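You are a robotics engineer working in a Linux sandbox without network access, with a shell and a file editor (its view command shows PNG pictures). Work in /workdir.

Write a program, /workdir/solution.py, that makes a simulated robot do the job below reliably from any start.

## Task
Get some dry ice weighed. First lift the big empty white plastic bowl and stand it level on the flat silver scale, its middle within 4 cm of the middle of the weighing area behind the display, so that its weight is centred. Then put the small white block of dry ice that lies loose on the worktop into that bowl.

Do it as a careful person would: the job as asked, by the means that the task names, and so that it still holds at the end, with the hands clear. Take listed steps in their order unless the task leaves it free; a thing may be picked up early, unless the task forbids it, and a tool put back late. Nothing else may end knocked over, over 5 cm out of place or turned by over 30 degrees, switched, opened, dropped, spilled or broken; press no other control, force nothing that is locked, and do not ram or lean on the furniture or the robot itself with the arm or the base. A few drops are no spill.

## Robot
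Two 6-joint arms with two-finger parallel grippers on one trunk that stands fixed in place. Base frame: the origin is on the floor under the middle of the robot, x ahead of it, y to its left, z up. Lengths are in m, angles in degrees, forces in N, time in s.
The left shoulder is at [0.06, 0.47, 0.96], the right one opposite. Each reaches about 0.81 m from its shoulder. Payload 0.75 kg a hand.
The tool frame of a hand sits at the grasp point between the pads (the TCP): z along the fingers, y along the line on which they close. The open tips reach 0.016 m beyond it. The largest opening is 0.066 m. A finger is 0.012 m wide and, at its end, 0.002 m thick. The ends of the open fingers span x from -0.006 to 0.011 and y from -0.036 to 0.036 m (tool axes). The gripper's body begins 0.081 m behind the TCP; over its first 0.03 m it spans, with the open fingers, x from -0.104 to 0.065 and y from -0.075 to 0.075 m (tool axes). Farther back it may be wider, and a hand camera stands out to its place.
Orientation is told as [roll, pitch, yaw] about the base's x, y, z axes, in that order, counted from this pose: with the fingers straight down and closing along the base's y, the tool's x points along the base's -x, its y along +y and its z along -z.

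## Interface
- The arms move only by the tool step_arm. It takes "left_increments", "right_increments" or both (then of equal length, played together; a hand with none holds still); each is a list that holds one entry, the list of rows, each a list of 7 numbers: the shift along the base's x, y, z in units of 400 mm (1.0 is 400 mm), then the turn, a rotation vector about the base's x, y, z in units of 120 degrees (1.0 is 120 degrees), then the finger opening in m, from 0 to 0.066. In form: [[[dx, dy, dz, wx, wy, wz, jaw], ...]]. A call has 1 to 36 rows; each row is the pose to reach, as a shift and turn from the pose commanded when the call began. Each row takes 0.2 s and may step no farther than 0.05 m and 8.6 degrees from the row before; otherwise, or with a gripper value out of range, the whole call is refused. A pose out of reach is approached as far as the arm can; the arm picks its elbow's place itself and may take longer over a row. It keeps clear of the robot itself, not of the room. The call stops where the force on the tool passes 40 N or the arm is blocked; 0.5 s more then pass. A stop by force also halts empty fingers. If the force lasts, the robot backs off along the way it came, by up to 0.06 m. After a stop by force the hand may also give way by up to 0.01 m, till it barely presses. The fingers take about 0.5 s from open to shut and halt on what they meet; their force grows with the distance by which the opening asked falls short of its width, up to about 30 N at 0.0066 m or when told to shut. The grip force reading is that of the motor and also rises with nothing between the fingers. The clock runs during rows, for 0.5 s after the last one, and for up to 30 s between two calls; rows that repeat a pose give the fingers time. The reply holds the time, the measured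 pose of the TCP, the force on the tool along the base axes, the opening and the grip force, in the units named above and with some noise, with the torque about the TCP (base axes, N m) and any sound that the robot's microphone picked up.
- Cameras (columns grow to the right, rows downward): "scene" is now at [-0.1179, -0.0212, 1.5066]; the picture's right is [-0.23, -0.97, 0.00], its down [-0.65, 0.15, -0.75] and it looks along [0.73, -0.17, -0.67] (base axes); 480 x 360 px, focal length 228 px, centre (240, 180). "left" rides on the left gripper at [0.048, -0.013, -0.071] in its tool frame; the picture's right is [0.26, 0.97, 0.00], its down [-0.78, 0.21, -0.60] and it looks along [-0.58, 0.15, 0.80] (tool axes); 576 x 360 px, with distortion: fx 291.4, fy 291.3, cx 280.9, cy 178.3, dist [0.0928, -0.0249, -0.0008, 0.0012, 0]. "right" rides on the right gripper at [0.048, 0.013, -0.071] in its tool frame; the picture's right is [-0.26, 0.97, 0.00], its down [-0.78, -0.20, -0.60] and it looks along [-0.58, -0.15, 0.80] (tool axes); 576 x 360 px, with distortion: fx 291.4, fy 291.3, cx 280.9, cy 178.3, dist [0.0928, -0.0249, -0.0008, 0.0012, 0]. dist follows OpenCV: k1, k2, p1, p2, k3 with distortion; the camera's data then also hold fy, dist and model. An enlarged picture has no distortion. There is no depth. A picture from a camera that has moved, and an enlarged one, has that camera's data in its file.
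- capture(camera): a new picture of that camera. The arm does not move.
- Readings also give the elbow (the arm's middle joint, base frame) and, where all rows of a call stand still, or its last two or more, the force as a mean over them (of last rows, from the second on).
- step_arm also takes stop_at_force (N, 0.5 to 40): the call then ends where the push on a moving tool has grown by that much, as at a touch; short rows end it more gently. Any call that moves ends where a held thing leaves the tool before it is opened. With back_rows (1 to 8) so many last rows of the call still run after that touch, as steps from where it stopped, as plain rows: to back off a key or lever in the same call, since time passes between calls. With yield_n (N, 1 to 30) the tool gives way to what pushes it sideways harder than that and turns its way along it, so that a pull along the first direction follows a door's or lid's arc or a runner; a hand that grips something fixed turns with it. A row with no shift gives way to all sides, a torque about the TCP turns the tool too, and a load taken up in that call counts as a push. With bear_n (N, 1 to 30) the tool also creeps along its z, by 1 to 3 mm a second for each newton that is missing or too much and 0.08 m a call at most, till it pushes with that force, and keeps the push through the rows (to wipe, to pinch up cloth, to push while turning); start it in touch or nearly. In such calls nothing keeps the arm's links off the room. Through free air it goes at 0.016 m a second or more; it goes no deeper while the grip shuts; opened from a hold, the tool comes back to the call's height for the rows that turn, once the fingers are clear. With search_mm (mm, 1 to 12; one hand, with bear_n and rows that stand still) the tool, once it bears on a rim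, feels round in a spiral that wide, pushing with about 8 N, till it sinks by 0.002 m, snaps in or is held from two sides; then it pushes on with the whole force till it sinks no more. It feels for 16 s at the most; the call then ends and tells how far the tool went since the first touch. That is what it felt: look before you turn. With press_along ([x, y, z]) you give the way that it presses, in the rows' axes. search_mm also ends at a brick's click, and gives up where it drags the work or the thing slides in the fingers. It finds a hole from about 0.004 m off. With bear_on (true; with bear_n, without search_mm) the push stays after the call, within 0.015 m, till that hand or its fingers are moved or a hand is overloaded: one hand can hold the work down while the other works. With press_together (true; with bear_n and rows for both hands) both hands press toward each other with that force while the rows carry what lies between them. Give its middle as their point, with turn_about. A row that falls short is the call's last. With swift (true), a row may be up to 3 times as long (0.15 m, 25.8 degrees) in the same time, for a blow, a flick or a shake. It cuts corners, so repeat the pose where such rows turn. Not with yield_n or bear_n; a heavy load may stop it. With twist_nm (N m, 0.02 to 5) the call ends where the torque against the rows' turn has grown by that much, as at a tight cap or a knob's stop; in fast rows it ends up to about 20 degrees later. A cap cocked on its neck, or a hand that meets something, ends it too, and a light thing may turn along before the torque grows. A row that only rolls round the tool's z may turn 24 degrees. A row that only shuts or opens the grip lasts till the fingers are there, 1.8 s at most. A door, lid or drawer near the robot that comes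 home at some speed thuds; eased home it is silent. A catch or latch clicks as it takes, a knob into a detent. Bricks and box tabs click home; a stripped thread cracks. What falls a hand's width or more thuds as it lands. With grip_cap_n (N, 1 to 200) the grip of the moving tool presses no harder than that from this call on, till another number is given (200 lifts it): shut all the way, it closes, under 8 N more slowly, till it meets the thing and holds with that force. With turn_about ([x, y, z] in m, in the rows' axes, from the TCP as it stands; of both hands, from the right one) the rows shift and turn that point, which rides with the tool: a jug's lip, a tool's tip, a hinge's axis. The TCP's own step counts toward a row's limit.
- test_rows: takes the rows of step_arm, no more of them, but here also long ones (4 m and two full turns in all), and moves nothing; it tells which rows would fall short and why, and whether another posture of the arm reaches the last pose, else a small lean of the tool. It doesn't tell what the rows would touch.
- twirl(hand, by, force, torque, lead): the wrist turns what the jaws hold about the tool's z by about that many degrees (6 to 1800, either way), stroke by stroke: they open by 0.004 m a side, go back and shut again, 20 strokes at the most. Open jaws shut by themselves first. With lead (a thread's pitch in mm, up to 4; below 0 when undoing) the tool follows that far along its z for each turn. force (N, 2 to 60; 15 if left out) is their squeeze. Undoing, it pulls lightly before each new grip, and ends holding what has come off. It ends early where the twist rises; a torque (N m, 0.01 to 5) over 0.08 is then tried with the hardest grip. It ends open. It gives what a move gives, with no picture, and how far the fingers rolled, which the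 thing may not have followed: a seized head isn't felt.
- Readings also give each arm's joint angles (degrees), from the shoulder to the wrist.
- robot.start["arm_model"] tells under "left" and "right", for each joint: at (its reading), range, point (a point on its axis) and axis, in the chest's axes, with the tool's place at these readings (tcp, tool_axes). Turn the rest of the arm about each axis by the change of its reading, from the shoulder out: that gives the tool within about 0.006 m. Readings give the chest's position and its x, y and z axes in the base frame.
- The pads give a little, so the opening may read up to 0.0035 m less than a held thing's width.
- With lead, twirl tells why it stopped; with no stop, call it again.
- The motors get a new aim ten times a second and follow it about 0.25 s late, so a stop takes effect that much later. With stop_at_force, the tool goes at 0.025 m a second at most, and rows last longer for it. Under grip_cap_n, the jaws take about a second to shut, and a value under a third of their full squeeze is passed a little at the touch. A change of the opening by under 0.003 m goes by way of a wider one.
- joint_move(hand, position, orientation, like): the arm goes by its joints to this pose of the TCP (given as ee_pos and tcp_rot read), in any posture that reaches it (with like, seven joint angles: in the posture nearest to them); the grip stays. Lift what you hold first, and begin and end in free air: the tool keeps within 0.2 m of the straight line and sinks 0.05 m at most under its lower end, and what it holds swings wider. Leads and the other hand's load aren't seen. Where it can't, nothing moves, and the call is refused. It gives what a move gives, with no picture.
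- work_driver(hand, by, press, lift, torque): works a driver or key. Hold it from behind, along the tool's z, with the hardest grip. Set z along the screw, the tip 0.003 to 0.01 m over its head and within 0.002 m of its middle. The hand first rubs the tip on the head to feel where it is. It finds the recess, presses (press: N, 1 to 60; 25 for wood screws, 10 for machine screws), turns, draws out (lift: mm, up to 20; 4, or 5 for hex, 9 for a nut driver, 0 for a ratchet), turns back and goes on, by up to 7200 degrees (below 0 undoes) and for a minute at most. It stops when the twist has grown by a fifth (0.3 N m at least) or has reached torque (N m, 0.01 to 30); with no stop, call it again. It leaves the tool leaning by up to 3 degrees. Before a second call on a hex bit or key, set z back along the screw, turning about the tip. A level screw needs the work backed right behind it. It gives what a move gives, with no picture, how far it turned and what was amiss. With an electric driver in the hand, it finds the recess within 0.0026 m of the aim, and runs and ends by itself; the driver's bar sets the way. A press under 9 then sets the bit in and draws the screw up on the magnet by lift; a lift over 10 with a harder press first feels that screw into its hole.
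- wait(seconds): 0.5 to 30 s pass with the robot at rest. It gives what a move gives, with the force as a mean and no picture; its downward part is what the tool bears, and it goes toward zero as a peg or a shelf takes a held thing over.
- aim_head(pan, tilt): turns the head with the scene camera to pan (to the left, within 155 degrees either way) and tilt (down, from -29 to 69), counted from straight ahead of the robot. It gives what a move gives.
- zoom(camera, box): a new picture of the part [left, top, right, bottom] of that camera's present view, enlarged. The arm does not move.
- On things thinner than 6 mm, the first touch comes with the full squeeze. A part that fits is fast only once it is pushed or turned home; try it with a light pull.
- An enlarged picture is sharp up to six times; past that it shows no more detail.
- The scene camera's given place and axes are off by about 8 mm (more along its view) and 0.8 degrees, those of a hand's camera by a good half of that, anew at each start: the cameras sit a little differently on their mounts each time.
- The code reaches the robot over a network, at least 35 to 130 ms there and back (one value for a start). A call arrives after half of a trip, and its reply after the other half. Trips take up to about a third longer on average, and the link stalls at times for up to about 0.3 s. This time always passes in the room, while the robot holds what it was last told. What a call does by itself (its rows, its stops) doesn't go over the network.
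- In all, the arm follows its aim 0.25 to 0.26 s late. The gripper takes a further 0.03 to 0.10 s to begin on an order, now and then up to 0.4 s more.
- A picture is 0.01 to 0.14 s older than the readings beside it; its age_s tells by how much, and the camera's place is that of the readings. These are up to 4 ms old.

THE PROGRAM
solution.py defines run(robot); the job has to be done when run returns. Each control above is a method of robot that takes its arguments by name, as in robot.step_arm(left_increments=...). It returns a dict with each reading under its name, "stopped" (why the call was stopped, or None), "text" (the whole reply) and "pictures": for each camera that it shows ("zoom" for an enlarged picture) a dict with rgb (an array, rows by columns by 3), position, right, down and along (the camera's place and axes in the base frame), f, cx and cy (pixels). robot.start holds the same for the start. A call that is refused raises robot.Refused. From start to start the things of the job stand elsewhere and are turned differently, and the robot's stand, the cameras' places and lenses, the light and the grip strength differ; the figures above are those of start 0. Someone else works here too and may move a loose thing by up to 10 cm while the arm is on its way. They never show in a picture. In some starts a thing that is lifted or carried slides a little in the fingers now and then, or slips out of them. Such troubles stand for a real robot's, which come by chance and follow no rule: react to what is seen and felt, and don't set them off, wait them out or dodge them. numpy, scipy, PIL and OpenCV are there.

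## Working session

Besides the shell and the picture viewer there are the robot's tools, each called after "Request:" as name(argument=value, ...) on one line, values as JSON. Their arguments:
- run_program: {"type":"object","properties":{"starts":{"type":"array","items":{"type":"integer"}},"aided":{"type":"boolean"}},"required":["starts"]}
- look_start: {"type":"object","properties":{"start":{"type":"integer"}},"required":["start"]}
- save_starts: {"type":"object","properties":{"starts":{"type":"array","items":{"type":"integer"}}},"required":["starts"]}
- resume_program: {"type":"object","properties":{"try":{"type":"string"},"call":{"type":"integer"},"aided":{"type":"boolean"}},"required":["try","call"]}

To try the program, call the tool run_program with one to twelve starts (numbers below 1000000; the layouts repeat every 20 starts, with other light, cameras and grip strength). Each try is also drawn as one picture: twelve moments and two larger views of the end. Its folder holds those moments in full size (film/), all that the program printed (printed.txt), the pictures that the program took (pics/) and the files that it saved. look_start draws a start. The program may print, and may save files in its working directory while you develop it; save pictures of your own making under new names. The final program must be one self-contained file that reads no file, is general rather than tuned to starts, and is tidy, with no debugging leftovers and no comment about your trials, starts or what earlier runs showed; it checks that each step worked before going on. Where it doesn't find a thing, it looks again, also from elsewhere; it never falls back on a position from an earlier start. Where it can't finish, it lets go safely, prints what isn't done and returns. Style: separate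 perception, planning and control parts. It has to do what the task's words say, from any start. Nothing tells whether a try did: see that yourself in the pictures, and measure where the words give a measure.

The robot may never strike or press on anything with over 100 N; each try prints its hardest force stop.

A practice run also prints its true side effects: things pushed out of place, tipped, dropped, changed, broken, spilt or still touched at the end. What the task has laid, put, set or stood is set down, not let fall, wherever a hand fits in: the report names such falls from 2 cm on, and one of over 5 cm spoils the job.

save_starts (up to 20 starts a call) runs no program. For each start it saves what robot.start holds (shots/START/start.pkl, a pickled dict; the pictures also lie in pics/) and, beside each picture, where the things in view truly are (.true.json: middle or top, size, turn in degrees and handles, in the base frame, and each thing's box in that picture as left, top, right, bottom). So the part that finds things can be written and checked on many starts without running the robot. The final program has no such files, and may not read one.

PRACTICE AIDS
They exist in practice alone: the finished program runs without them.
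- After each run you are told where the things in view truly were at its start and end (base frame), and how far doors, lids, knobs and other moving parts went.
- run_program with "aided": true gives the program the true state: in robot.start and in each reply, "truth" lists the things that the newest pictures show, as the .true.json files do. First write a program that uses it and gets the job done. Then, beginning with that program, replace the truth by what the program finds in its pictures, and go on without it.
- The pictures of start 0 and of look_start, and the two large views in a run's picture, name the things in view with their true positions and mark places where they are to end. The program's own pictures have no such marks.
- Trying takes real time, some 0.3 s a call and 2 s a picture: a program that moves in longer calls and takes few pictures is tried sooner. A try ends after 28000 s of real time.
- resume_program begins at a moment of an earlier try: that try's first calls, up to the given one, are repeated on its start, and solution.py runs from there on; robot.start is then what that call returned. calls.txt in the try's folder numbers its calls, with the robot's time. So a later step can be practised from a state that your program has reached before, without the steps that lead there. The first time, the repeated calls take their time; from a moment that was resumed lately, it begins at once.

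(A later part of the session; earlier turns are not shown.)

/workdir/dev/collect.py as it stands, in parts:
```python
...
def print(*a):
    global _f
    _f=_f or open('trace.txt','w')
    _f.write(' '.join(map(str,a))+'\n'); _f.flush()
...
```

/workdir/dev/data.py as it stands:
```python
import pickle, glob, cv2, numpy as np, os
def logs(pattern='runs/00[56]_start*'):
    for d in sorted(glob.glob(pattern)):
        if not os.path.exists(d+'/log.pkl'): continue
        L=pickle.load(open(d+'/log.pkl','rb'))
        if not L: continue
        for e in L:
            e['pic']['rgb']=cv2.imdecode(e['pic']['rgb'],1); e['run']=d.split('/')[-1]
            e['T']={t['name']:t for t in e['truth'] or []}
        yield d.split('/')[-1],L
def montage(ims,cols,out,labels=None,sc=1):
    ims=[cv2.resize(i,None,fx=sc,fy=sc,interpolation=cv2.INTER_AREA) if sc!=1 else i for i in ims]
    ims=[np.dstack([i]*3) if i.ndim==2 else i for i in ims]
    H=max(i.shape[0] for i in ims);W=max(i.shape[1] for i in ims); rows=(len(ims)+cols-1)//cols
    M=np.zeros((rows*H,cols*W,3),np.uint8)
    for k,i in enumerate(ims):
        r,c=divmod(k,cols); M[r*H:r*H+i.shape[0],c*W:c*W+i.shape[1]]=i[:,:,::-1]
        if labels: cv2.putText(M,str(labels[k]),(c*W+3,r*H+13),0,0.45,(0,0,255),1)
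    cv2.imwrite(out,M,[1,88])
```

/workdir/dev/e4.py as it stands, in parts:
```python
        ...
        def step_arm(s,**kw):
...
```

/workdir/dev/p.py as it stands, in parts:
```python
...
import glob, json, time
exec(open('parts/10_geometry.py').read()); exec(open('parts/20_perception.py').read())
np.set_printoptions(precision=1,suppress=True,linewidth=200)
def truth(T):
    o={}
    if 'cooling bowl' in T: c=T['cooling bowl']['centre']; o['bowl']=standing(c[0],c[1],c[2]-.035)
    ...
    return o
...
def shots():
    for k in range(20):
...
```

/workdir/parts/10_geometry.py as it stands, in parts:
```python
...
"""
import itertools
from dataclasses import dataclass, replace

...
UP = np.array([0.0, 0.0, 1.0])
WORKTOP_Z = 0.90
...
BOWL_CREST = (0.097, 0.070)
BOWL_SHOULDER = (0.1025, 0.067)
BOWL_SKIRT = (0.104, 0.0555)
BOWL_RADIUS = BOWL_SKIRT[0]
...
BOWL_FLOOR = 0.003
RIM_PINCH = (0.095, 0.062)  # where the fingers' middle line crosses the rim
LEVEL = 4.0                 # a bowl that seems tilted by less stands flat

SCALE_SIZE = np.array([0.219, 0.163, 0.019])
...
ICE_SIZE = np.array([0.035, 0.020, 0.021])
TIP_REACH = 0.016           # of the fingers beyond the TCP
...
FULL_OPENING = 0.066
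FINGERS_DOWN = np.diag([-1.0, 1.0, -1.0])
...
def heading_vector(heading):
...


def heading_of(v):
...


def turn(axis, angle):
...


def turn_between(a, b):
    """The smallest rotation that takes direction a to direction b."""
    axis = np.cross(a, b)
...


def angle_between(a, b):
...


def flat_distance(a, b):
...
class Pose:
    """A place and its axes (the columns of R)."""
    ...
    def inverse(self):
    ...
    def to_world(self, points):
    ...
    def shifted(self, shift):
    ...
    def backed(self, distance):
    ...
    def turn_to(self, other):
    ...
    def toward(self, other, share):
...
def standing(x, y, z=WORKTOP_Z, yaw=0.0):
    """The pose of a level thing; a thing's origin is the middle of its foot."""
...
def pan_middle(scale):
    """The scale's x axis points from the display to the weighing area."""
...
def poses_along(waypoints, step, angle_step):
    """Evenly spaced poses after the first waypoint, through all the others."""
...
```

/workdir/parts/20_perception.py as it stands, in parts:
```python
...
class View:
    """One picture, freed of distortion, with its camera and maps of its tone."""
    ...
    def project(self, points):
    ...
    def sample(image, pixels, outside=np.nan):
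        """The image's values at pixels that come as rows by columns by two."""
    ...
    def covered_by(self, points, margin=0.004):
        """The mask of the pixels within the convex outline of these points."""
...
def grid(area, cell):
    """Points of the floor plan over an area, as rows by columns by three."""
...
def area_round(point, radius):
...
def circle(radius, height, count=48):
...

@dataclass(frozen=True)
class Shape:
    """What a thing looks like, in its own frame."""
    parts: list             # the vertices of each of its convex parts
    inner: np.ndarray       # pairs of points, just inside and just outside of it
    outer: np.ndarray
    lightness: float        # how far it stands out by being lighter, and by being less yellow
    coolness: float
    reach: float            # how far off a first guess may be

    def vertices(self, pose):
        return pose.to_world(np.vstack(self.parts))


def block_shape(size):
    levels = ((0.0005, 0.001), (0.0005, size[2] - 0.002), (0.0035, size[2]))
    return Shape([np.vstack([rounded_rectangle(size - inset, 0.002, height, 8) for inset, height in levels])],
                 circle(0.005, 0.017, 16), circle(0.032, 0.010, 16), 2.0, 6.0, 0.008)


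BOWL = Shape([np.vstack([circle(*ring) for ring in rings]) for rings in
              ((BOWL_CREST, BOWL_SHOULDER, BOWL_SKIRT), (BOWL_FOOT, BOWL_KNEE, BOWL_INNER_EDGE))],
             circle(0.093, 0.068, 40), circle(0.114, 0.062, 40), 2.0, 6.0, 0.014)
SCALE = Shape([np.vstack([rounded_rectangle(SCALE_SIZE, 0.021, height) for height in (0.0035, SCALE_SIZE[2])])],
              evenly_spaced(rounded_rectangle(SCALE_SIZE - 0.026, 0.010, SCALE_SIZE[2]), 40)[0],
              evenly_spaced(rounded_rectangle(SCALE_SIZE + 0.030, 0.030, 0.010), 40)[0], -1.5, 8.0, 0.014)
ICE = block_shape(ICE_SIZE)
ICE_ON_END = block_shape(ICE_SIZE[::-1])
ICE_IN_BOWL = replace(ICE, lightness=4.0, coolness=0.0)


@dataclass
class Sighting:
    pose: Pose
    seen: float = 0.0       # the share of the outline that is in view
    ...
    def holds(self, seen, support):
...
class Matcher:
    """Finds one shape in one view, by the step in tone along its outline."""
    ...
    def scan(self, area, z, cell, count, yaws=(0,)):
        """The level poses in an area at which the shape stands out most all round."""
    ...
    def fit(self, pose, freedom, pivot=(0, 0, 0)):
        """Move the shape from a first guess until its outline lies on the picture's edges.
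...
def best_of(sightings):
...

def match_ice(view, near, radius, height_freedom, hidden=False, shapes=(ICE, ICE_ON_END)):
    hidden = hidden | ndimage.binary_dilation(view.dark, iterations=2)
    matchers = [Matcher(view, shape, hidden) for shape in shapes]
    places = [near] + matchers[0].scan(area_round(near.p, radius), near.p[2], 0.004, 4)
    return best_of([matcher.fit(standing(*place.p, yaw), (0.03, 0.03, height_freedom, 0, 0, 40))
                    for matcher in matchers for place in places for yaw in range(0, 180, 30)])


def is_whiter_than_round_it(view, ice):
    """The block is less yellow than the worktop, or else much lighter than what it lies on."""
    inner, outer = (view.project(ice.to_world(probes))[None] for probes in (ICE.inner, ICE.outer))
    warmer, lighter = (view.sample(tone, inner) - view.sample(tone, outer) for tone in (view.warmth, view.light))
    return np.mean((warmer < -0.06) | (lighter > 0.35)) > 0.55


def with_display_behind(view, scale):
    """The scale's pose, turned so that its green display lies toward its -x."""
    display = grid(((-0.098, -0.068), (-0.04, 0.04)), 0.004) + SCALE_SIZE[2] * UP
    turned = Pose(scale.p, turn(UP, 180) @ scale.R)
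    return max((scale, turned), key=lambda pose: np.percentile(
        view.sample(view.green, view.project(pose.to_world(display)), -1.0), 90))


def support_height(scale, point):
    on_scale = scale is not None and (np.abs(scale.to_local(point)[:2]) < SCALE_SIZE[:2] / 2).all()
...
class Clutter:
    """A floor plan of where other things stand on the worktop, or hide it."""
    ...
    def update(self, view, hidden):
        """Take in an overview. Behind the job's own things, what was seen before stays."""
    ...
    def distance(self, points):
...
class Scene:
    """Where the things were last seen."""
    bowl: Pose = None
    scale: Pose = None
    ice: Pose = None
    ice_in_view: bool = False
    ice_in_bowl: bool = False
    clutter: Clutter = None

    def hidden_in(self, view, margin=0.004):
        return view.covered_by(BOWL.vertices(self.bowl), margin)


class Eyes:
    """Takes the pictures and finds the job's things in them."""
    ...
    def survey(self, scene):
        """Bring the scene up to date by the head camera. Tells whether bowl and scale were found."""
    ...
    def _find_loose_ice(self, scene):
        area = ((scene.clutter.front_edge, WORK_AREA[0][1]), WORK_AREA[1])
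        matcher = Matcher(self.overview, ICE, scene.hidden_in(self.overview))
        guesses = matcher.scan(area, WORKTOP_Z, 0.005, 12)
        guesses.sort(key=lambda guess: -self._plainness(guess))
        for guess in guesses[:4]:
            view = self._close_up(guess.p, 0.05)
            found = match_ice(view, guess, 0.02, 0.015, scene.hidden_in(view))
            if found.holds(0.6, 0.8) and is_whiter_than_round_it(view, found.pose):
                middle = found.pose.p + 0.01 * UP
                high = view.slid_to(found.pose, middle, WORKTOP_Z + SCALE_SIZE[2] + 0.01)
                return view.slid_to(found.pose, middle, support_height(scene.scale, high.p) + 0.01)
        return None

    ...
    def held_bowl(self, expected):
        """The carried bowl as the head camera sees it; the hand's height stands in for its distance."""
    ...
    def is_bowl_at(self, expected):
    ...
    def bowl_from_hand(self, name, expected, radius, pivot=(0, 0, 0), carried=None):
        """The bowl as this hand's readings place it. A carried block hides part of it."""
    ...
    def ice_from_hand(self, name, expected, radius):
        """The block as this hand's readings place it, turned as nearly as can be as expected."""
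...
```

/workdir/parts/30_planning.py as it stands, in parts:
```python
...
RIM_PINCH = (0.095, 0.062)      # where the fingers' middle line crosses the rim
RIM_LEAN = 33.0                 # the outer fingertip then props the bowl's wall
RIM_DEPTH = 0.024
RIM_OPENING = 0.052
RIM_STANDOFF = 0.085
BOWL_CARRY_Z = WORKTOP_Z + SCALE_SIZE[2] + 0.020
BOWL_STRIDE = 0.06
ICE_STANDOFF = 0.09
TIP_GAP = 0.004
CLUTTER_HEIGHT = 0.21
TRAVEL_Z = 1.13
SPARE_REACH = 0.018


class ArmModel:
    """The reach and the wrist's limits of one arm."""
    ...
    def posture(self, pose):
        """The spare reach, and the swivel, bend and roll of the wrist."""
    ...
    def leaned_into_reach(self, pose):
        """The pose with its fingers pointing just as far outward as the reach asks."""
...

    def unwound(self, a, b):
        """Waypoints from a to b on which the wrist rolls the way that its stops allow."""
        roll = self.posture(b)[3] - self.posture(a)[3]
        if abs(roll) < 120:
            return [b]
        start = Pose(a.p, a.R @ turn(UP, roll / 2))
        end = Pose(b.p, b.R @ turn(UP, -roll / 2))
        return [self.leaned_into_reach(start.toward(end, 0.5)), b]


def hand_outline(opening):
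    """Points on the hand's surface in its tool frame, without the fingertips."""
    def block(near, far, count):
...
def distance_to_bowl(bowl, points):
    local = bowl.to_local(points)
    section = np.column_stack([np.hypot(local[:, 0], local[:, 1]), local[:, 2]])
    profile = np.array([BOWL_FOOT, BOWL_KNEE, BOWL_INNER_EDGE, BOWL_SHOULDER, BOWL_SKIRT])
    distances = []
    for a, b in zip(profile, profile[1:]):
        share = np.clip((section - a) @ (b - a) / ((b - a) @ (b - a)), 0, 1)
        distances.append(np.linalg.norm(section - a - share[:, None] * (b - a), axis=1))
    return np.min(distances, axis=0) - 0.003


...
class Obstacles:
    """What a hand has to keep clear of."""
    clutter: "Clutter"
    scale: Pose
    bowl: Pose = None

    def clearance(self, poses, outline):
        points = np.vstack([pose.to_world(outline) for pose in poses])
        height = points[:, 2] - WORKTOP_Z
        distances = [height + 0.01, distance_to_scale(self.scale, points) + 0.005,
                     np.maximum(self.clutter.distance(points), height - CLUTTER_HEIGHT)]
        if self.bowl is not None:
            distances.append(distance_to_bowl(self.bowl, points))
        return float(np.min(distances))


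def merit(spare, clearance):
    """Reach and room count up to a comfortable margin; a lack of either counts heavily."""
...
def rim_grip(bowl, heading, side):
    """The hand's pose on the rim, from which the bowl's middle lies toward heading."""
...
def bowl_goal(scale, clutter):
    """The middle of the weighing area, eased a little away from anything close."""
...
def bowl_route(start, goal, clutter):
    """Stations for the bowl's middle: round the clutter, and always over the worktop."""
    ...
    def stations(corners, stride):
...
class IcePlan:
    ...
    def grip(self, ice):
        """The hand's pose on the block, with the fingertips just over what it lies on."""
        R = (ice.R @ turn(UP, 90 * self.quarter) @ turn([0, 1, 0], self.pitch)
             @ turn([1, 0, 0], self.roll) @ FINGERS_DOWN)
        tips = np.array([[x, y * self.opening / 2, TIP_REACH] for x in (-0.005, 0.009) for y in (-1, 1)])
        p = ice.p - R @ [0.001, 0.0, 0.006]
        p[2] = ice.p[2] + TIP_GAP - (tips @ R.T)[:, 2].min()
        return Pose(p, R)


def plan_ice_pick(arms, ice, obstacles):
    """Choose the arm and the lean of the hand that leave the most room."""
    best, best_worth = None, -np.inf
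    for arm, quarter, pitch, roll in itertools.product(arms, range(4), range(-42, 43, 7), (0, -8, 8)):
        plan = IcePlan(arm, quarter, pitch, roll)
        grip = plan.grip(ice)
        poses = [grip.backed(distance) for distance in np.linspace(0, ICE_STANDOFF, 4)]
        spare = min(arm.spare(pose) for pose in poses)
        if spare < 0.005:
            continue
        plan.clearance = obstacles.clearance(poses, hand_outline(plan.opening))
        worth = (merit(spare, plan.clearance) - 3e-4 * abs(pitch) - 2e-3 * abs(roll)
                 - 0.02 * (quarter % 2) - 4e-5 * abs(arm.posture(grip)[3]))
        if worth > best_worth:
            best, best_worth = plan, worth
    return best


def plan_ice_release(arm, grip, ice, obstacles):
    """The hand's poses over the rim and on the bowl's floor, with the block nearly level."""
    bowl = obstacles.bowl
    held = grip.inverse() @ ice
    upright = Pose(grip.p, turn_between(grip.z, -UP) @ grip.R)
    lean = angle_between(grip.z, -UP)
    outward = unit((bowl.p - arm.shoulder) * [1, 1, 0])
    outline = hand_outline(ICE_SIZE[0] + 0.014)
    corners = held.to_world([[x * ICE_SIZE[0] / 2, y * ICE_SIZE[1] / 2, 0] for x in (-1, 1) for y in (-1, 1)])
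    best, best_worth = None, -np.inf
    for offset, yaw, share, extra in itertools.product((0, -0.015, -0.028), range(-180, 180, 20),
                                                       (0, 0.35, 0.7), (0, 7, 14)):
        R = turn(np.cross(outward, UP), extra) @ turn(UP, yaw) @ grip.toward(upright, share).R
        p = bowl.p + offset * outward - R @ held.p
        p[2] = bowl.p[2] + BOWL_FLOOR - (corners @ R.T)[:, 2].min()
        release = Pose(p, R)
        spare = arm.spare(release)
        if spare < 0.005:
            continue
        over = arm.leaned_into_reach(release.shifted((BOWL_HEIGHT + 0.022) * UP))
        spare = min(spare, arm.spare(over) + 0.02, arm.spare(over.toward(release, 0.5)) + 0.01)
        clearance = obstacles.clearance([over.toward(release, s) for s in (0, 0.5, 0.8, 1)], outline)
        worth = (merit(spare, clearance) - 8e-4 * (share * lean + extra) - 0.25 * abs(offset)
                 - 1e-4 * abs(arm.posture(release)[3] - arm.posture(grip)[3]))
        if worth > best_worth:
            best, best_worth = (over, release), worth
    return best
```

View /workdir/view/a.jpg

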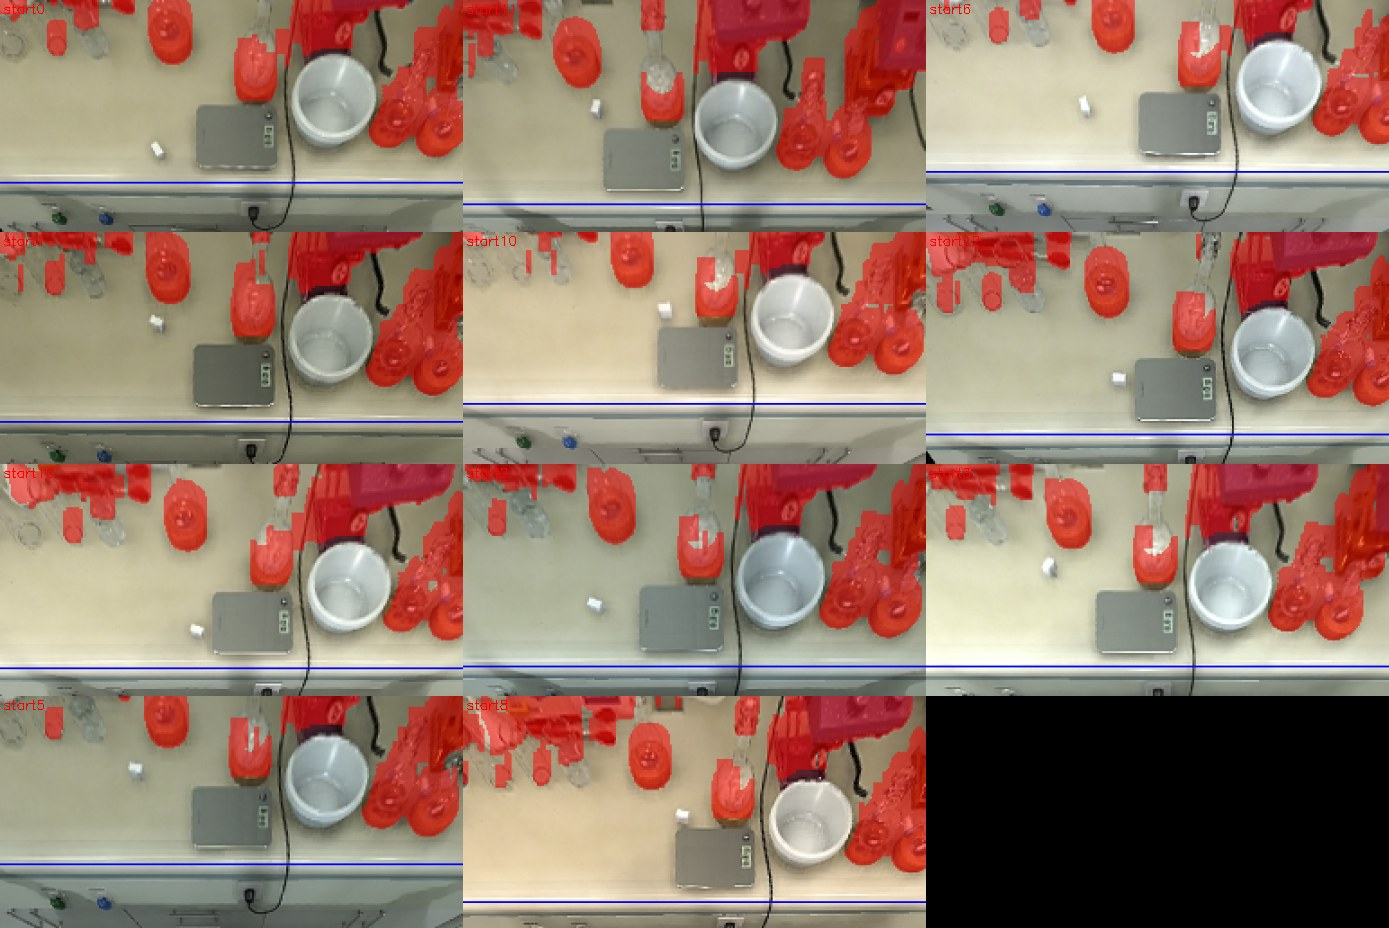

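```bash
cd /workdir; python - <<'EOF'
s=open('parts/20_perception.py').read()
a=s.index("def match_ice("); b=s.index("def with_display_behind")
s=s[:a]+'''def match_ice(view, near, radius, height_freedom, hidden=False, shapes=(ICE, ICE_ON_END)):
    hidden = hidden | ndimage.binary_dilation(view.dark, iterations=2)
    matchers = [Matcher(view, shape, hidden) for shape in shapes]
    places = [near] + matchers[0].scan(area_round(near.p, radius), near.p[2], 0.004, 4)
    sightings = [(matcher.shape, matcher.fit(standing(*place.p, yaw), (0.03, 0.03, height_freedom, 0, 0, 40)))
                 for matcher in matchers for place in places for yaw in range(0, 180, 30)]
    return best_of([sighting for shape, sighting in sightings if has_plain_top(view, shape, sighting.pose)])


def has_plain_top(view, shape, pose):
    """Unlike glints in glass, the block's top is of one even tone."""
    top = np.vstack([shape.parts[0][-8:] * [share, share, 1] for share in (0.2, 0.45, 0.7)])
    light = view.sample(view.light, view.project(pose.to_world(top))[None], 0.0)
    return np.subtract(*np.percentile(light, [85, 15])) < 0.2


def is_whiter_than_round_it(view, ice):
    """The block is less yellow than the worktop, or else much lighter than what it lies on."""
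    inner, outer = (view.project(ice.to_world(probes))[None] for probes in (ICE.inner, ICE.outer))
    warmer, lighter = (view.sample(tone, inner) - view.sample(tone, outer) for tone in (view.warmth, view.light))
    return np.mean((warmer < -0.06) | (lighter > 0.35)) > 0.55


'''+s[b:]
s=s.replace("found.holds(0.6, 0.8) and is_whiter","found.holds(0.6, 0.88) and is_whiter")
open('parts/20_perception.py','w').write(s)

s=open('parts/30_planning.py').read()
s=s.replace("RIM_PINCH = (0.095, 0.062)      # where the fingers' middle line crosses the rim\n","")
s=s.replace("RIM_LEAN = 33.0 ","RIM_LEAN = 29.0 ")
s=s.replace("TIP_GAP = 0.004","TIP_GAP = 0.003")
s=s.replace("SPARE_REACH = 0.018\n","SPARE_REACH = 0.018\nROOMY = 0.016                   # clearance that the errors of sight and readings don't use up\n")
s=s.replace("    clutter: \"Clutter\"","    clutter: Clutter")
s=s.replace("BOWL_INNER_EDGE, BOWL_SHOULDER, BOWL_SKIRT])\n    distances = []","BOWL_INNER_EDGE, BOWL_CREST, BOWL_SHOULDER, BOWL_SKIRT])\n    distances = []")
s=s.replace("return np.min(distances, axis=0) - 0.003","return np.min(distances, axis=0) - 0.002")
s=s.replace('''    def unwound(self, a, b):''','''    def free_path(self, waypoints, step):
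        """Poses through the waypoints in free air, where the hand may lean as it needs."""
        path = waypoints[:1]
        for waypoint in waypoints[1:]:
            path += self._unwound(path[-1], waypoint)
        return [self.leaned_into_reach(pose) for pose in poses_along(path, step, 15)[:-1]] + waypoints[-1:]

    def high_road(self, start, end):
        """Up, over everything and down again."""
        corners = [Pose(np.array([*pose.p[:2], max(pose.p[2], TRAVEL_Z)]), pose.R) for pose in (start, end)]
        return self.free_path([start, *corners, end], 0.06)

    def _unwound(self, a, b):''')
s=s.replace('''        start = Pose(a.p, a.R @ turn(UP, roll / 2))
        end = Pose(b.p, b.R @ turn(UP, -roll / 2))
        return [self.leaned_into_reach(start.toward(end, 0.5)), b]''','''        start = Pose(a.p, a.R @ turn(UP, roll / 2))
        end = Pose(b.p, b.R @ turn(UP, -roll / 2))
        return [start.toward(end, 0.5), b]''')
s=s.replace("        roll = self.posture(b)[3] - self.posture(a)[3]","        roll = self.posture(self.leaned_into_reach(b))[3] - self.posture(self.leaned_into_reach(a))[3]")
a=s.index("@dataclass\nclass BowlPlan"); b=s.index("@dataclass\nclass IcePlan")
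s=s[:a]+'''@dataclass
class BowlPlan:
    arm: ArmModel
    stations: list      # level poses of the carried bowl, x from the hand to its middle

    @property
    def heading(self):
        return heading_of(self.stations[0].R[:, 0])

    def grip(self, bowl):
        return rim_grip(bowl, self.heading, self.arm.side)


def plan_bowl(arms, scene, goal):
    """Choose the arm, the place on the rim and how the hand swings round on the way."""
    route = bowl_route(scene.bowl.p, goal, scene.clutter)
    obstacles, outline = Obstacles(scene.clutter, scene.scale), hand_outline(RIM_OPENING)
    best, best_worth = None, -np.inf
    for arm, first, last in itertools.product(arms, range(-75, 76, 15), range(-90, 91, 15)):
        if abs(last - first) > 20 * (len(route) - 1):
            continue
        plan = BowlPlan(arm, [standing(*point, yaw) for point, yaw in zip(route, np.linspace(first, last, len(route)))])
        poses = [plan.grip(scene.bowl)] + [rim_grip(s, heading_of(s.R[:, 0]), arm.side) for s in plan.stations]
        poses += [pose.backed(RIM_STANDOFF) for pose in (poses[0], poses[-1])]
        spare = min(arm.spare(pose) for pose in poses)
        if spare < 0.005:
            continue
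        worth = merit(spare, obstacles.clearance(poses, outline)) - 1e-4 * abs(first) - 1.5e-4 * abs(last - first)
        if worth > best_worth:
            best, best_worth = plan, worth
    return best


'''+s[b:]
s=s.replace('''        return Pose(p, R)


def plan_ice_pick''','''        return Pose(p, R)

    def lookout(self, ice):
        """The pose from which the hand's camera has the block well in its picture."""
        pose = self.grip(ice).backed(ICE_STANDOFF)
        return pose.shifted(0.022 * pose.R[:, 0])


def plan_ice_pick''')
s=s.replace("range(-42, 43, 7), (0, -8, 8)","range(-49, 50, 7), (0, -8, 8)")
s=s.replace("        poses = [grip.backed(distance) for distance in np.linspace(0, ICE_STANDOFF, 4)]","        poses = [grip.backed(distance) for distance in (0, 0.02, 0.045)] + [plan.lookout(ice)]")
s=s.replace('''def plan_ice_release(arm, grip, ice, obstacles):
    """The hand's poses over the rim and on the bowl's floor, with the block nearly level."""''','''def plan_ice_release(arm, grip, ice, obstacles):
    """The hand's poses over the rim and on the bowl's floor, with the block nearly level."""''')
s+='''

def plan_ice_parking(arm, grip, ice, scene):
    """The hand's poses over and at the nearest place where the block is out of the bowl's way."""
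    goal = bowl_goal(scene.scale, scene.clutter)
    places = grid(area_round(ice.p, 0.26), 0.02).reshape(-1, 3) + WORKTOP_Z * UP
    route = np.array(bowl_route(scene.bowl.p, goal, scene.clutter))
    free = ((np.linalg.norm(places[:, None, :2] - route[:, :2], axis=2).min(axis=1) > BOWL_RADIUS + 0.12)
            & (scene.clutter.distance(places) > 0.09) & (places[:, 0] > scene.clutter.front_edge + 0.08))
    obstacles, outline = Obstacles(scene.clutter, scene.scale, scene.bowl), hand_outline(FULL_OPENING)
    for place in sorted(places[free], key=lambda place: flat_distance(place, ice.p)):
        release = grip.shifted(place - ice.p)
        over = release.shifted(0.035 * UP)
        if min(arm.spare(release), arm.spare(over)) > SPARE_REACH and obstacles.clearance([over], outline) > ROOMY:
            return over, release
    return None


def low_road(arm, start, end, obstacles):
    """Carry the block low, so that it can't fall far, and rise only where something is in the way."""
    outline = np.vstack([hand_outline(ICE_SIZE[0]), circle(0.02, TIP_REACH + 0.004, 8)])
    needed = min(0.02, obstacles.clearance([start], outline), obstacles.clearance([end], outline)) - 0.002
    poses, heights, z = arm.free_path([start, Pose(np.append(end.p[:2], start.p[2]), end.R)], 0.03), [], start.p[2]
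    for pose in poses:
        while z < TRAVEL_Z and obstacles.clearance([pose.shifted((z - start.p[2]) * UP)], outline) < needed:
            z += 0.01
        heights.append(z)
    raised = [Pose(np.append(pose.p[:2], z), pose.R) for pose, z in zip([start] + poses, heights + [max(z, end.p[2])])]
    return arm.free_path([start, *raised, end], 0.03)


def plan_lookout(arms, spot, obstacles):
    """An arm and a high pose, well beside all clutter, from which its camera sees this spot."""
    outline = hand_outline(FULL_OPENING)
    best, best_worth = None, 0.0
    for arm, yaw, lean in itertools.product(arms, range(-180, 180, 30), (0, 15, 30)):
        R = turn(np.cross(spot - arm.shoulder, UP), lean) @ turn(UP, yaw) @ FINGERS_DOWN
        pose = Pose(spot + R @ [0.04, 0, -0.19], R)
        eye = pose.to_world([0.048, 0, -0.071])
        sight = distance_to_bowl(obstacles.bowl, np.linspace(spot + 0.01 * UP, eye, 40)).min()
        room = min(obstacles.clutter.distance(pose.to_world(outline)).min() - 0.06,
                   obstacles.clearance([pose], outline) - 0.025)
        worth = min(arm.spare(pose) - 0.01, room, 0.03) * min(sight, 0.04) * (sight > 0)
        if worth > best_worth:
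            best, best_worth = (arm, pose), worth
    return best


def hiding_places(scene):
    """Where the block may lie out of the head camera's sight."""
    beside = [scene.bowl.p * [1, 1, 0] + WORKTOP_Z * UP + 0.15 * heading_vector(heading) for heading in (40, 0, -50)]
    return [scene.ice.p] * (scene.ice is not None) + beside


def is_bowl_placed(scene):
    return flat_distance(scene.bowl.p, pan_middle(scene.scale)) < 0.028 and angle_between(scene.bowl.z, UP) < LEVEL


def is_ice_in_the_way(arms, scene):
    """Would the bowl pass over the block, or leave too little room to pick it up?"""
    goal = bowl_goal(scene.scale, scene.clutter)
    now, then = (plan_ice_pick(arms, scene.ice, Obstacles(scene.clutter, scene.scale, bowl))
                 for bowl in (scene.bowl, standing(*goal)))
    if now is None or now.clearance < 0:
        return False
    return flat_distance(goal, scene.ice.p) < BOWL_RADIUS + 0.02 or then.clearance < min(ROOMY, now.clearance - 0.003)
'''
open('parts/30_planning.py','w').write(s)
EOF
cat > parts/40_control.py <<'EOF'


# =============================================================================
# Control
# =============================================================================

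ROW_SHIFT, ROW_TURN, MAX_ROWS = 0.4, 120.0, 36
BRISK, CAREFUL, SLOW, CREEP = 0.035, 0.018, 0.008, 0.004    # m a row
SAG = 0.011                                                 # by which a rising arm trails its aim
EMPTY_WIDTH = 0.004


class Mishap(Exception):
    """A step didn't go as planned; the job looks again and goes on from what it sees."""


class Hand:
    """Moves one hand. Its soft joints trail the aim, so it corrects by the readings."""

    def __init__(self, robot, name):
        self.robot = robot
        self.name = name
        self.arm = ArmModel(robot.start, name)
        self._read(robot.start)
        self.aim = self.pose
        self.jaw = FULL_OPENING
        self.refuge = None      # while it holds a thing: a pose at which that could be let go

    def _read(self, reply):
        angles = Rotation.from_euler("xyz", reply[f"{self.name}_tcp_rot"], degrees=True)
        self.pose = Pose(np.array(reply[f"{self.name}_ee_pos"]), angles.as_matrix() @ FINGERS_DOWN)
        self.width = reply[f"{self.name}_width"]

    def _play(self, poses, **options):
        """Send the poses as rows. Only a stop that the options ask for is no mishap."""
        for first in range(0, len(poses), MAX_ROWS):
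            batch = poses[first:first + MAX_ROWS]
            rows = [[*map(float, (pose.p - self.aim.p) / ROW_SHIFT),
                     *map(float, self.aim.turn_to(pose) / ROW_TURN), self.jaw] for pose in batch]
            reply = self.robot.step_arm(**{f"{self.name}_increments": [rows]}, **options)
            self._read(reply)
            stop = reply["stopped"] or ("out of reach" if "out of reach" in reply["text"] else None)
            self.aim = self.pose if stop else batch[-1]
            if self.refuge is not None and self.width < EMPTY_WIDTH:
                self.refuge = None
                raise Mishap(f"the {self.name} hand lost its hold")
            if stop and options:
                return
            if stop:
                raise Mishap(f"the {self.name} arm stopped: {stop}")

    def go(self, waypoints, speed=BRISK, **options):
        """Aim through the waypoints, without correcting."""
        self._play(poses_along([self.aim, *waypoints], speed, 7.5), **options)

    def travel(self, target):
        self.go(self.arm.high_road(self.aim, target))

    def nudge(self, target, speed=CAREFUL, **options):
        """Move the aim by what the hand still lacks to be at the target."""
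        self.go([Pose(self.aim.p + target.p - self.pose.p, target.R @ self.pose.R.T @ self.aim.R)], speed, **options)

    def settle(self, target, tolerance=0.003, speed=CAREFUL, tries=4):
        """Nudge until the readings are at the target."""
        for _ in range(tries):
            self.nudge(target, speed)
            if np.linalg.norm(target.p - self.pose.p) < tolerance:
                break

    def set_jaw(self, opening):
        self.jaw = float(np.clip(opening, 0, FULL_OPENING))
        self._play([self.aim] * 3)

    def grasp(self, least, most):
        self.set_jaw(0)
        if not least < self.width < most:
            raise Mishap(f"the {self.name} hand shut to {self.width * 1000:.0f} mm, which is no good grip")
        self.refuge = self.pose

    def set_down(self, contact):
        """Lower what the hand holds until it stands; contact is where that should be."""
        self.refuge = contact
        self.settle(contact.shifted(0.012 * UP), 0.004)
        # Friction can pass for a light touch, so a stop too far up is tried again with more force.
        for force in (5, 11):
            self.nudge(contact.shifted(-0.035 * UP), CREEP, stop_at_force=force)
            if self.pose.p[2] < contact.p[2] + 0.007:
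                break

    def release(self, opening):
        self.refuge = None
        self.set_jaw(opening)

    def back_off(self, distance):
        """Draw the open fingers out along their length."""
        self.go(self.arm.free_path([self.aim] + [self.pose.backed(share * distance).shifted(SAG * UP)
                                                 for share in (0.35, 1)], 0.03), CAREFUL)

    def let_go(self):
        """After a mishap: set down what is held and get the fingers clear."""
        if self.refuge is not None:
            above = Pose(np.append(self.refuge.p[:2], max(self.aim.p[2], self.refuge.p[2])), self.refuge.R)
            self.go(self.arm.free_path([self.aim, above], 0.03), CAREFUL)
            self.set_down(self.refuge)
        if self.pose.p[2] < TRAVEL_Z - 0.08:
            self.release(max(self.jaw, self.width + 0.025))
            self.back_off(0.06)

    def park(self):
        self.jaw = FULL_OPENING if self.pose.p[2] > TRAVEL_Z - 0.12 else self.jaw
        if np.linalg.norm(self.aim.p - self.arm.rest.p) > 0.02:
            self.travel(self.arm.rest)
EOF
cat > parts/50_job.py <<'EOF'


# =============================================================================
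# The job
# =============================================================================

MAX_STEPS = 14
STILL_THERE = 0.04      # how far the hand's and the head's view of an unmoved thing may differ


class Stuck(Exception):
    """The job can't be finished."""


class Job:
    def __init__(self, robot):
        self.robot = robot
        self.hands = {name: Hand(robot, name) for name in ("left", "right")}
        self.arms = [hand.arm for hand in self.hands.values()]
        self.eyes = Eyes(robot)
        self.scene = Scene()
        self.bowl_home = None

    def do(self):
        """Look, do the next step and look again, until the things are seen to be in place."""
        for _ in range(MAX_STEPS):
            try:
                self.clear_hands()
                if not self.eyes.survey(self.scene):
                    raise Stuck("the bowl or the scale can't be found")
                if is_bowl_placed(self.scene) and self.scene.ice_in_bowl:
                    return
                self.next_step()
            except (Mishap, self.robot.Refused) as mishap:
                print(f"Looking again, since {mishap}.")
        raise Stuck("too many steps went wrong")

    def clear_hands(self):
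        for hand in self.hands.values():
            hand.let_go()
            hand.park()

    def next_step(self):
        scene = self.scene
        if self.bowl_home is None:
            self.bowl_home = scene.bowl.p
        if not is_bowl_placed(scene):
            if scene.ice_in_view and not scene.ice_in_bowl and is_ice_in_the_way(self.arms, scene):
                self.move_ice(into_bowl=False)
            else:
                self.move_bowl(bowl_goal(scene.scale, scene.clutter))
            return
        if not scene.ice_in_view:
            self.search_for_ice()
        self.move_ice(into_bowl=True)

    def close_in(self, hand, grip_on, thing, look):
        """Bring the fingers round the thing, with one more look half-way."""
        hand.nudge(grip_on(thing).backed(0.045))
        thing = look(thing)
        if thing is None:
            raise Mishap("the thing in front of the fingers went out of sight")
        hand.settle(grip_on(thing), speed=SLOW, tries=3)
        return thing

    # ---- The bowl ----

    def move_bowl(self, goal):
        plan = plan_bowl(self.arms, self.scene, goal)
        if plan is None:
            raise Stuck("the bowl or its place is out of reach")
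        hand = self.hands[plan.arm.name]
        held = self.take_bowl(hand, plan)
        for station in plan.stations:
            held = self.carry_bowl_to(hand, held, station, 0.006 if station is plan.stations[-1] else 0.02)
        landing = Pose(goal, plan.stations[-1].R @ turn([0, 1, 0], LANDING_TILT))
        hand.set_down(hand.arm.leaned_into_reach(landing @ held.inverse()))
        hand.release(RIM_OPENING)
        hand.back_off(RIM_STANDOFF)

    def take_bowl(self, hand, plan):
        """Grip the rim. Returns the bowl's pose in the hand."""
        start = self.scene.bowl
        bowl = Pose(start.p, turn_between(UP, start.z) @ plan.stations[0].R)
        pinch = (-RIM_PINCH[0], 0, RIM_PINCH[1])
        hand.travel(plan.grip(bowl).backed(RIM_STANDOFF))
        seen = self.eyes.bowl_from_hand(hand.name, bowl, 0.05, pinch)
        if seen is None or flat_distance(seen.p, bowl.p) > STILL_THERE:
            raise Mishap("the bowl isn't where it was")
        hand.jaw = RIM_OPENING
        self.close_in(hand, plan.grip, seen, lambda near: self.eyes.bowl_from_hand(hand.name, near, 0.01, pinch))
        hand.grasp(0.006, 0.028)
        return hand.pose.inverse() @ bowl

    def carry_bowl_to(self, hand, held, station, tolerance):
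        """Bring the bowl level to a station, by what the head camera sees of it in the hand."""
        for _ in range(3):
            hand.settle(hand.arm.leaned_into_reach(station @ held.inverse()), 0.006, tries=2)
            hand.refuge = hand.pose.shifted(-BOWL_LIFT * UP)
            bowl = self.eyes.held_bowl(hand.pose @ held)
            if bowl is None:
                raise Mishap("the bowl isn't seen in the hand")
            held = hand.pose.inverse() @ bowl
            if (flat_distance(bowl.p, station.p) < tolerance and bowl.p[2] > station.p[2] - 0.008
                    and angle_between(bowl.z, UP) < LEVEL):
                break
        return held

    # ---- The dry ice ----

    def search_for_ice(self):
        """Look with a hand's camera where the head's can't see."""
        scene = self.scene
        for spot in hiding_places(scene):
            lookout = plan_lookout(self.arms, spot, Obstacles(scene.clutter, scene.scale, scene.bowl))
            if lookout is None:
                continue
            hand = self.hands[lookout[0].name]
            hand.travel(lookout[1])
            ice = self.eyes.ice_from_hand(hand.name, standing(*spot), 0.14)
            hand.park()
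            if ice is not None:
                scene.ice = Pose(np.append(ice.p[:2], support_height(scene.scale, ice.p)), ice.R)
                return
        raise Mishap("the dry ice isn't found")

    def move_ice(self, into_bowl):
        """Put the block into the bowl, or else down where the bowl will leave room round it."""
        scene = self.scene
        obstacles = Obstacles(scene.clutter, scene.scale, scene.bowl)
        plan = plan_ice_pick(self.arms, scene.ice, obstacles)
        if plan is None:
            raise Stuck("the dry ice is out of reach")
        if plan.clearance < 0.002 and flat_distance(scene.ice.p, scene.bowl.p) < BOWL_RADIUS + 0.06 and into_bowl:
            self.move_bowl(self.bowl_home)
            return
        hand, grip = self.hands[plan.arm.name], plan.grip(scene.ice)
        landing = (plan_ice_release(plan.arm, grip, scene.ice, obstacles) if into_bowl
                   else plan_ice_parking(plan.arm, grip, scene.ice, scene))
        if landing is None:
            raise Stuck("there is no place within reach to put the dry ice")
        over, release = landing

        # What is planned by the head camera lies off by this much in the hand's readings.
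        seen = self.take_ice(hand, plan)
        offset = seen.p - scene.ice.p
        held = hand.pose.inverse() @ seen
        road = low_road(plan.arm, grip.backed(0.035), over, obstacles)
        hand.go([pose.shifted(offset + SAG * UP) for pose in [grip.backed(0.035), *road]], CAREFUL)
        if into_bowl:
            offset = self.bowl_below(hand, offset, hand.pose @ held).p - scene.bowl.p
            hand.nudge(over.shifted(offset))
        scene.ice = release @ held
        hand.set_down(release.shifted(offset))
        hand.release(hand.width + 0.016)
        hand.go(plan.arm.free_path([hand.aim, over.shifted(offset + 2 * SAG * UP)], 0.03), CAREFUL)

    def take_ice(self, hand, plan):
        """Grip the block. Returns its pose by the hand's readings."""
        ice = self.scene.ice
        hand.travel(plan.lookout(ice))
        seen = self.eyes.ice_from_hand(hand.name, ice, 0.12)
        if seen is None or flat_distance(seen.p, ice.p) > STILL_THERE:
            self.scene.ice = seen or ice
            raise Mishap("the dry ice isn't where it was")
        hand.jaw = plan.opening
        seen = self.close_in(hand, plan.grip, seen, lambda near: self.eyes.ice_from_hand(hand.name, near, 0.01))
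        hand.grasp(0.013, 0.042)
        return seen

    def bowl_below(self, hand, offset, ice):
        """Make sure that the bowl still stands on the scale. Returns its pose by the hand's readings."""
        expected = self.scene.bowl.shifted(offset)
        seen = self.eyes.bowl_from_hand(hand.name, expected, 0.04, carried=ice)
        if seen is not None and flat_distance(seen.p, expected.p) < STILL_THERE:
            return seen
        if self.eyes.is_bowl_at(self.scene.bowl):
            return expected
        raise Mishap("the bowl isn't where it was put")


def run(robot):
    job = Job(robot)
    try:
        job.do()
        print("Done: the bowl stands centred on the scale, with the dry ice in it.")
    except Stuck as stuck:
        with contextlib.suppress(Mishap, robot.Refused):
            job.clear_hands()
        placed = job.scene.bowl is not None and is_bowl_placed(job.scene)
        left = ["standing the bowl on the scale"] * (not placed) + ["putting the dry ice into the bowl"]
        print(f"Not done, since {stuck}: {', '.join(left)}.")
EOF
python - <<'EOF'
s=open('/workdir/parts/10_geometry.py').read()
s=s.replace("import itertools\n","import contextlib\nimport itertools\n")
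open('/workdir/parts/10_geometry.py','w').write(s)
s=open('/workdir/parts/30_planning.py').read()
s=s.replace("BOWL_CARRY_Z = WORKTOP_Z + SCALE_SIZE[2] + 0.020\n","BOWL_LIFT = 0.020               # over the scale's top\nBOWL_CARRY_Z = WORKTOP_Z + SCALE_SIZE[2] + BOWL_LIFT\nLANDING_TILT = 1.5              # far side first: that way the bowl can pivot in the grip\n")
open('/workdir/parts/30_planning.py','w').write(s)
EOF
cat > dev/t12.py <<'EOF'
exec(open('dev/p.py').read()); exec(open('parts/30_planning.py').read())
E=Eyes(None)
SH=list(shots()); B0={k:truth(T) for k,s,T in SH}
L8=next(logs('runs/005_start0'))[1]; v=View(L8[0]['pic']); t0=truth(L8[0]['T']); C0=Clutter(v)
C0.update(v,np.any([v.covered_by(a.vertices(t0[n].shifted([0.004,-0.005,0])),.006) for a,n in((BOWL,'bowl'),(SCALE,'scale'),(ICE,'ice'))],0))
import copy
def scene_for(t):
    C=copy.copy(C0); d=t['bowl'].p-t0['bowl'].p-[0.004,-0.005,0]; C.places=C0.places+d; C.front_edge+=d[0]
    return Scene(bowl=t['bowl'],scale=t['scale'],ice=t.get('ice'),clutter=C,ice_in_view=True)
if __name__=='__main__' and len(sys.argv)==1:
  for k,s,T in SH:
    t=truth(T); sc=scene_for(t); arms=[ArmModel(s,n) for n in('left','right')]; t1=time.time()
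    goal=bowl_goal(sc.scale,sc.clutter); p=plan_bowl(arms,sc,goal)
    out=f"{k} {p.arm.name} {p.heading:.0f}>{heading_of(p.stations[-1].R[:,0]):.0f} n{len(p.stations)} minx {min(x.p[0] for x in p.stations)-goal[0]:.3f} ease {(goal-pan_middle(sc.scale))[:2]*1000}"
    if sc.ice is not None:
        way=is_ice_in_the_way(arms,sc); ob=Obstacles(sc.clutter,sc.scale,standing(*goal) if not way else sc.bowl); q=plan_ice_pick(arms,sc.ice,ob); g=q.grip(sc.ice)
        over,rel=plan_ice_parking(q.arm,g,sc.ice,sc) if way else plan_ice_release(q.arm,g,sc.ice,ob)
        road=low_road(q.arm,g.backed(.035),over,ob)
        out+=f" | way {way} {q.arm.name} q{q.quarter} p{q.pitch} r{q.roll} cl {q.clearance*1000:.0f} rel {(rel.p-(sc.ice.p if way else goal))*1000} cl {ob.clearance([rel],hand_outline(.05))*1000:.0f} road z {[int(1000*(r.p[2]-.9)) for r in road[::max(1,len(road)//6)]]} minspare {min(q.arm.spare(r) for r in road+q.arm.high_road(q.arm.rest,q.lookout(sc.ice)))*1000:.0f}"
    print(out,f"{time.time()-t1:.1f}s")
EOF
python dev/t12.py
```

```text
0 right 15>15 n7 minx -0.015 ease [-10.   0.] | way False left q2 p-14 r0 cl 30 rel [-4.5  2.4 28.4] cl 23 road z [54, 79, 104, 119, 134, 134, 134, 134, 134, 139, 139] minspare 24 1.3s
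1 right 15>15 n7 minx -0.015 ease [-10.   0.] | way False left q1 p-35 r0 cl 26 rel [ 4.7 -4.4 27.6] cl 18 road z [49, 64, 104, 139, 139, 139, 138] minspare 25 1.1s
2 right 15>15 n7 minx -0.015 ease [-10.   0.] | way False left q2 p0 r0 cl 31 rel [ 0.7  0.8 22. ] cl 27 road z [54, 77, 124, 134, 134, 134] minspare 51 1.2s
3 right 15>15 n7 minx -0.015 ease [-10.   0.] | way False left q0 p-35 r0 cl 26 rel [ 2.3 -6.  30.7] cl 20 road z [49, 49, 83, 129, 139, 139, 141] minspare 74 1.2s
4 right 0>0 n7 minx -0.015 ease [-10.   0.] | way False left q0 p0 r0 cl 29 rel [-2.6  4.8 26.1] cl 15 road z [54, 54, 80, 107, 134, 134, 134, 134, 134, 137, 137] minspare 22 1.2s
5 right 15>15 n7 minx -0.015 ease [-10.   0.] | way False left q2 p-7 r8 cl 29 rel [-2.7  1.2 27.9] cl 14 road z [57, 57, 57, 111, 137, 137, 138] minspare 20 1.1s
6 right 0>0 n7 minx -0.015 ease [-10.   0.] | way False left q0 p0 r0 cl 31 rel [-2.9  4.6 26.1] cl 15 road z [54, 54, 100, 134, 144, 144, 137] minspare 21 1.1s
7 right 0>0 n7 minx -0.015 ease [-10.   0.] | way False left q2 p-7 r0 cl 31 rel [-18.1  23.1  24.5] cl 4 road z [54, 54, 101, 134, 134, 135] minspare 20 1.1s
8 right 0>0 n7 minx -0.015 ease [-10.   0.] | way True left q1 p-21 r0 cl 21 rel [ -1.2 120.3  21.2] cl 28 road z [53, 53, 53, 53, 56, 56] minspare 21 0.9s
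9 right 15>15 n7 minx -0.015 ease [-10.   0.] | way False left q2 p0 r0 cl 31 rel [ 0.6 -0.8 22. ] cl 27 road z [54, 74, 113, 134, 134, 134] minspare 24 1.3s
10 right 15>15 n7 minx -0.015 ease [-10.   0.] | way False left q2 p-42 r0 cl 16 rel [ 3.6 -6.5 31.4] cl 18 road z [66, 86, 111, 136, 136, 136, 136, 136, 142, 142] minspare 22 1.0s
11 left -30>-30 n7 minx -0.015 ease [-10.   0.] | way True left q0 p-28 r0 cl 27 rel [-21.9  80.5  21.4] cl 27 road z [52, 52, 52, 56, 56] minspare 138 0.9s
12 right 0>0 n7 minx -0.015 ease [-10.   0.] | way False left q2 p-21 r0 cl 29 rel [ 1.  -4.1 28.2] cl 23 road z [77, 100, 123, 133, 133, 133, 133, 133, 139, 139] minspare 20 1.3s
13 right 15>15 n7 minx -0.015 ease [-10.   0.] | way False left q2 p0 r0 cl 31 rel [ 0.7  0.7 22. ] cl 27 road z [54, 54, 74, 113, 134, 134, 134] minspare 18 1.3s
14 right 15>15 n7 minx -0.015 ease [-10.   0.] | way False left q2 p28 r0 cl 27 rel [-0.7 -3.  28.5] cl 25 road z [50, 77, 103, 130, 135, 140, 140, 140, 140, 140, 139] minspare 22 1.3s
15 right 15>15 n7 minx -0.015 ease [-10.   0.] | way False left q2 p0 r0 cl 31 rel [ 0.5 -0.8 22. ] cl 27 road z [54, 84, 124, 134, 134, 134] minspare 23 1.3s
16 right 0>0 n7 minx -0.015 ease [-10.   0.] | way False left q0 p-28 r0 cl 26 rel [ 2.  -5.  29.6] cl 22 road z [75, 98, 122, 132, 132, 132, 132, 132, 140, 140] minspare 26 1.4s
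17 right 0>0 n7 minx -0.015 ease [-10.   0.] | way False left q0 p0 r0 cl 31 rel [-3.5  4.2 26.1] cl 15 road z [54, 54, 79, 119, 134, 134, 137] minspare 23 1.3s
18 right 15>15 n7 minx -0.015 ease [-10.   0.] | way False left q2 p0 r0 cl 31 rel [-1.5  2.7 24.2] cl 22 road z [54, 54, 54, 107, 134, 134, 135] minspare 24 1.2s
19 right 0>0 n7 minx -0.015 ease [-10.   0.] | way False left q0 p0 r0 cl 31 rel [-3.4  4.3 26.1] cl 16 road z [54, 54, 107, 134, 134, 134] minspare 23 1.2s
```

```bash
cd /workdir; cat > dev/t13.py <<'EOF'
import sys; sys.argv.append('x'); exec(open('dev/t12.py').read())
for k,s,T in SH:
    if k not in(7,4,5,19): continue
    t=truth(T); sc=scene_for(t); arms=[ArmModel(s,n) for n in('left','right')]
    goal=bowl_goal(sc.scale,sc.clutter); ob=Obstacles(sc.clutter,sc.scale,standing(*goal)); q=plan_ice_pick(arms,sc.ice,ob); g=q.grip(sc.ice)
    over,rel=plan_ice_release(q.arm,g,sc.ice,ob); O=hand_outline(.049); P=rel.to_world(O)
    db=distance_to_bowl(ob.bowl,P); dc=sc.clutter.distance(P)
    print(k,goal*1000,sc.ice.p*1000,'lean',angle_between(rel.z,-UP),np.array(q.arm.posture(rel))*[1000,1,1,1],'bowl',db.min()*1000,O[db.argmin()]*1000,'clut',dc.min()*1000,O[dc.argmin()]*1000)
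EOF
python dev/t13.py
```

```text
4 [391. -22. 919.] [432. 177. 900.] lean 14.0 [  37.7   -0.    73.9 -146. ] bowl 14.641137001697794 [-25.  75. -78.] clut 68.87084669609976 [ 33. -75. -78.]
5 [441.  28. 919.] [585. 273. 900.] lean 12.805011478356889 [35.6 -5.4 77.1 96.9] bowl 13.988345898490197 [ 33. -75. -78.] clut 65.37099472359978 [ 33.  75. -78.]
7 [441. -22. 919.] [491. 205. 900.] lean 11.509907570732995 [24.5 -0.8 80.  10.1] bowl 3.972768857993432 [ 20.  -52.5 -50. ] clut 86.938834209187 [-106.   22.  -83.]
19 [391. -22. 919.] [450. 187. 900.] lean 14.0 [ 37.8   0.   73.8 154.9] bowl 16.423260833898688 [-75.3 -22.  -83. ] clut 78.8511812953694 [ 66. -26. -67.]
```

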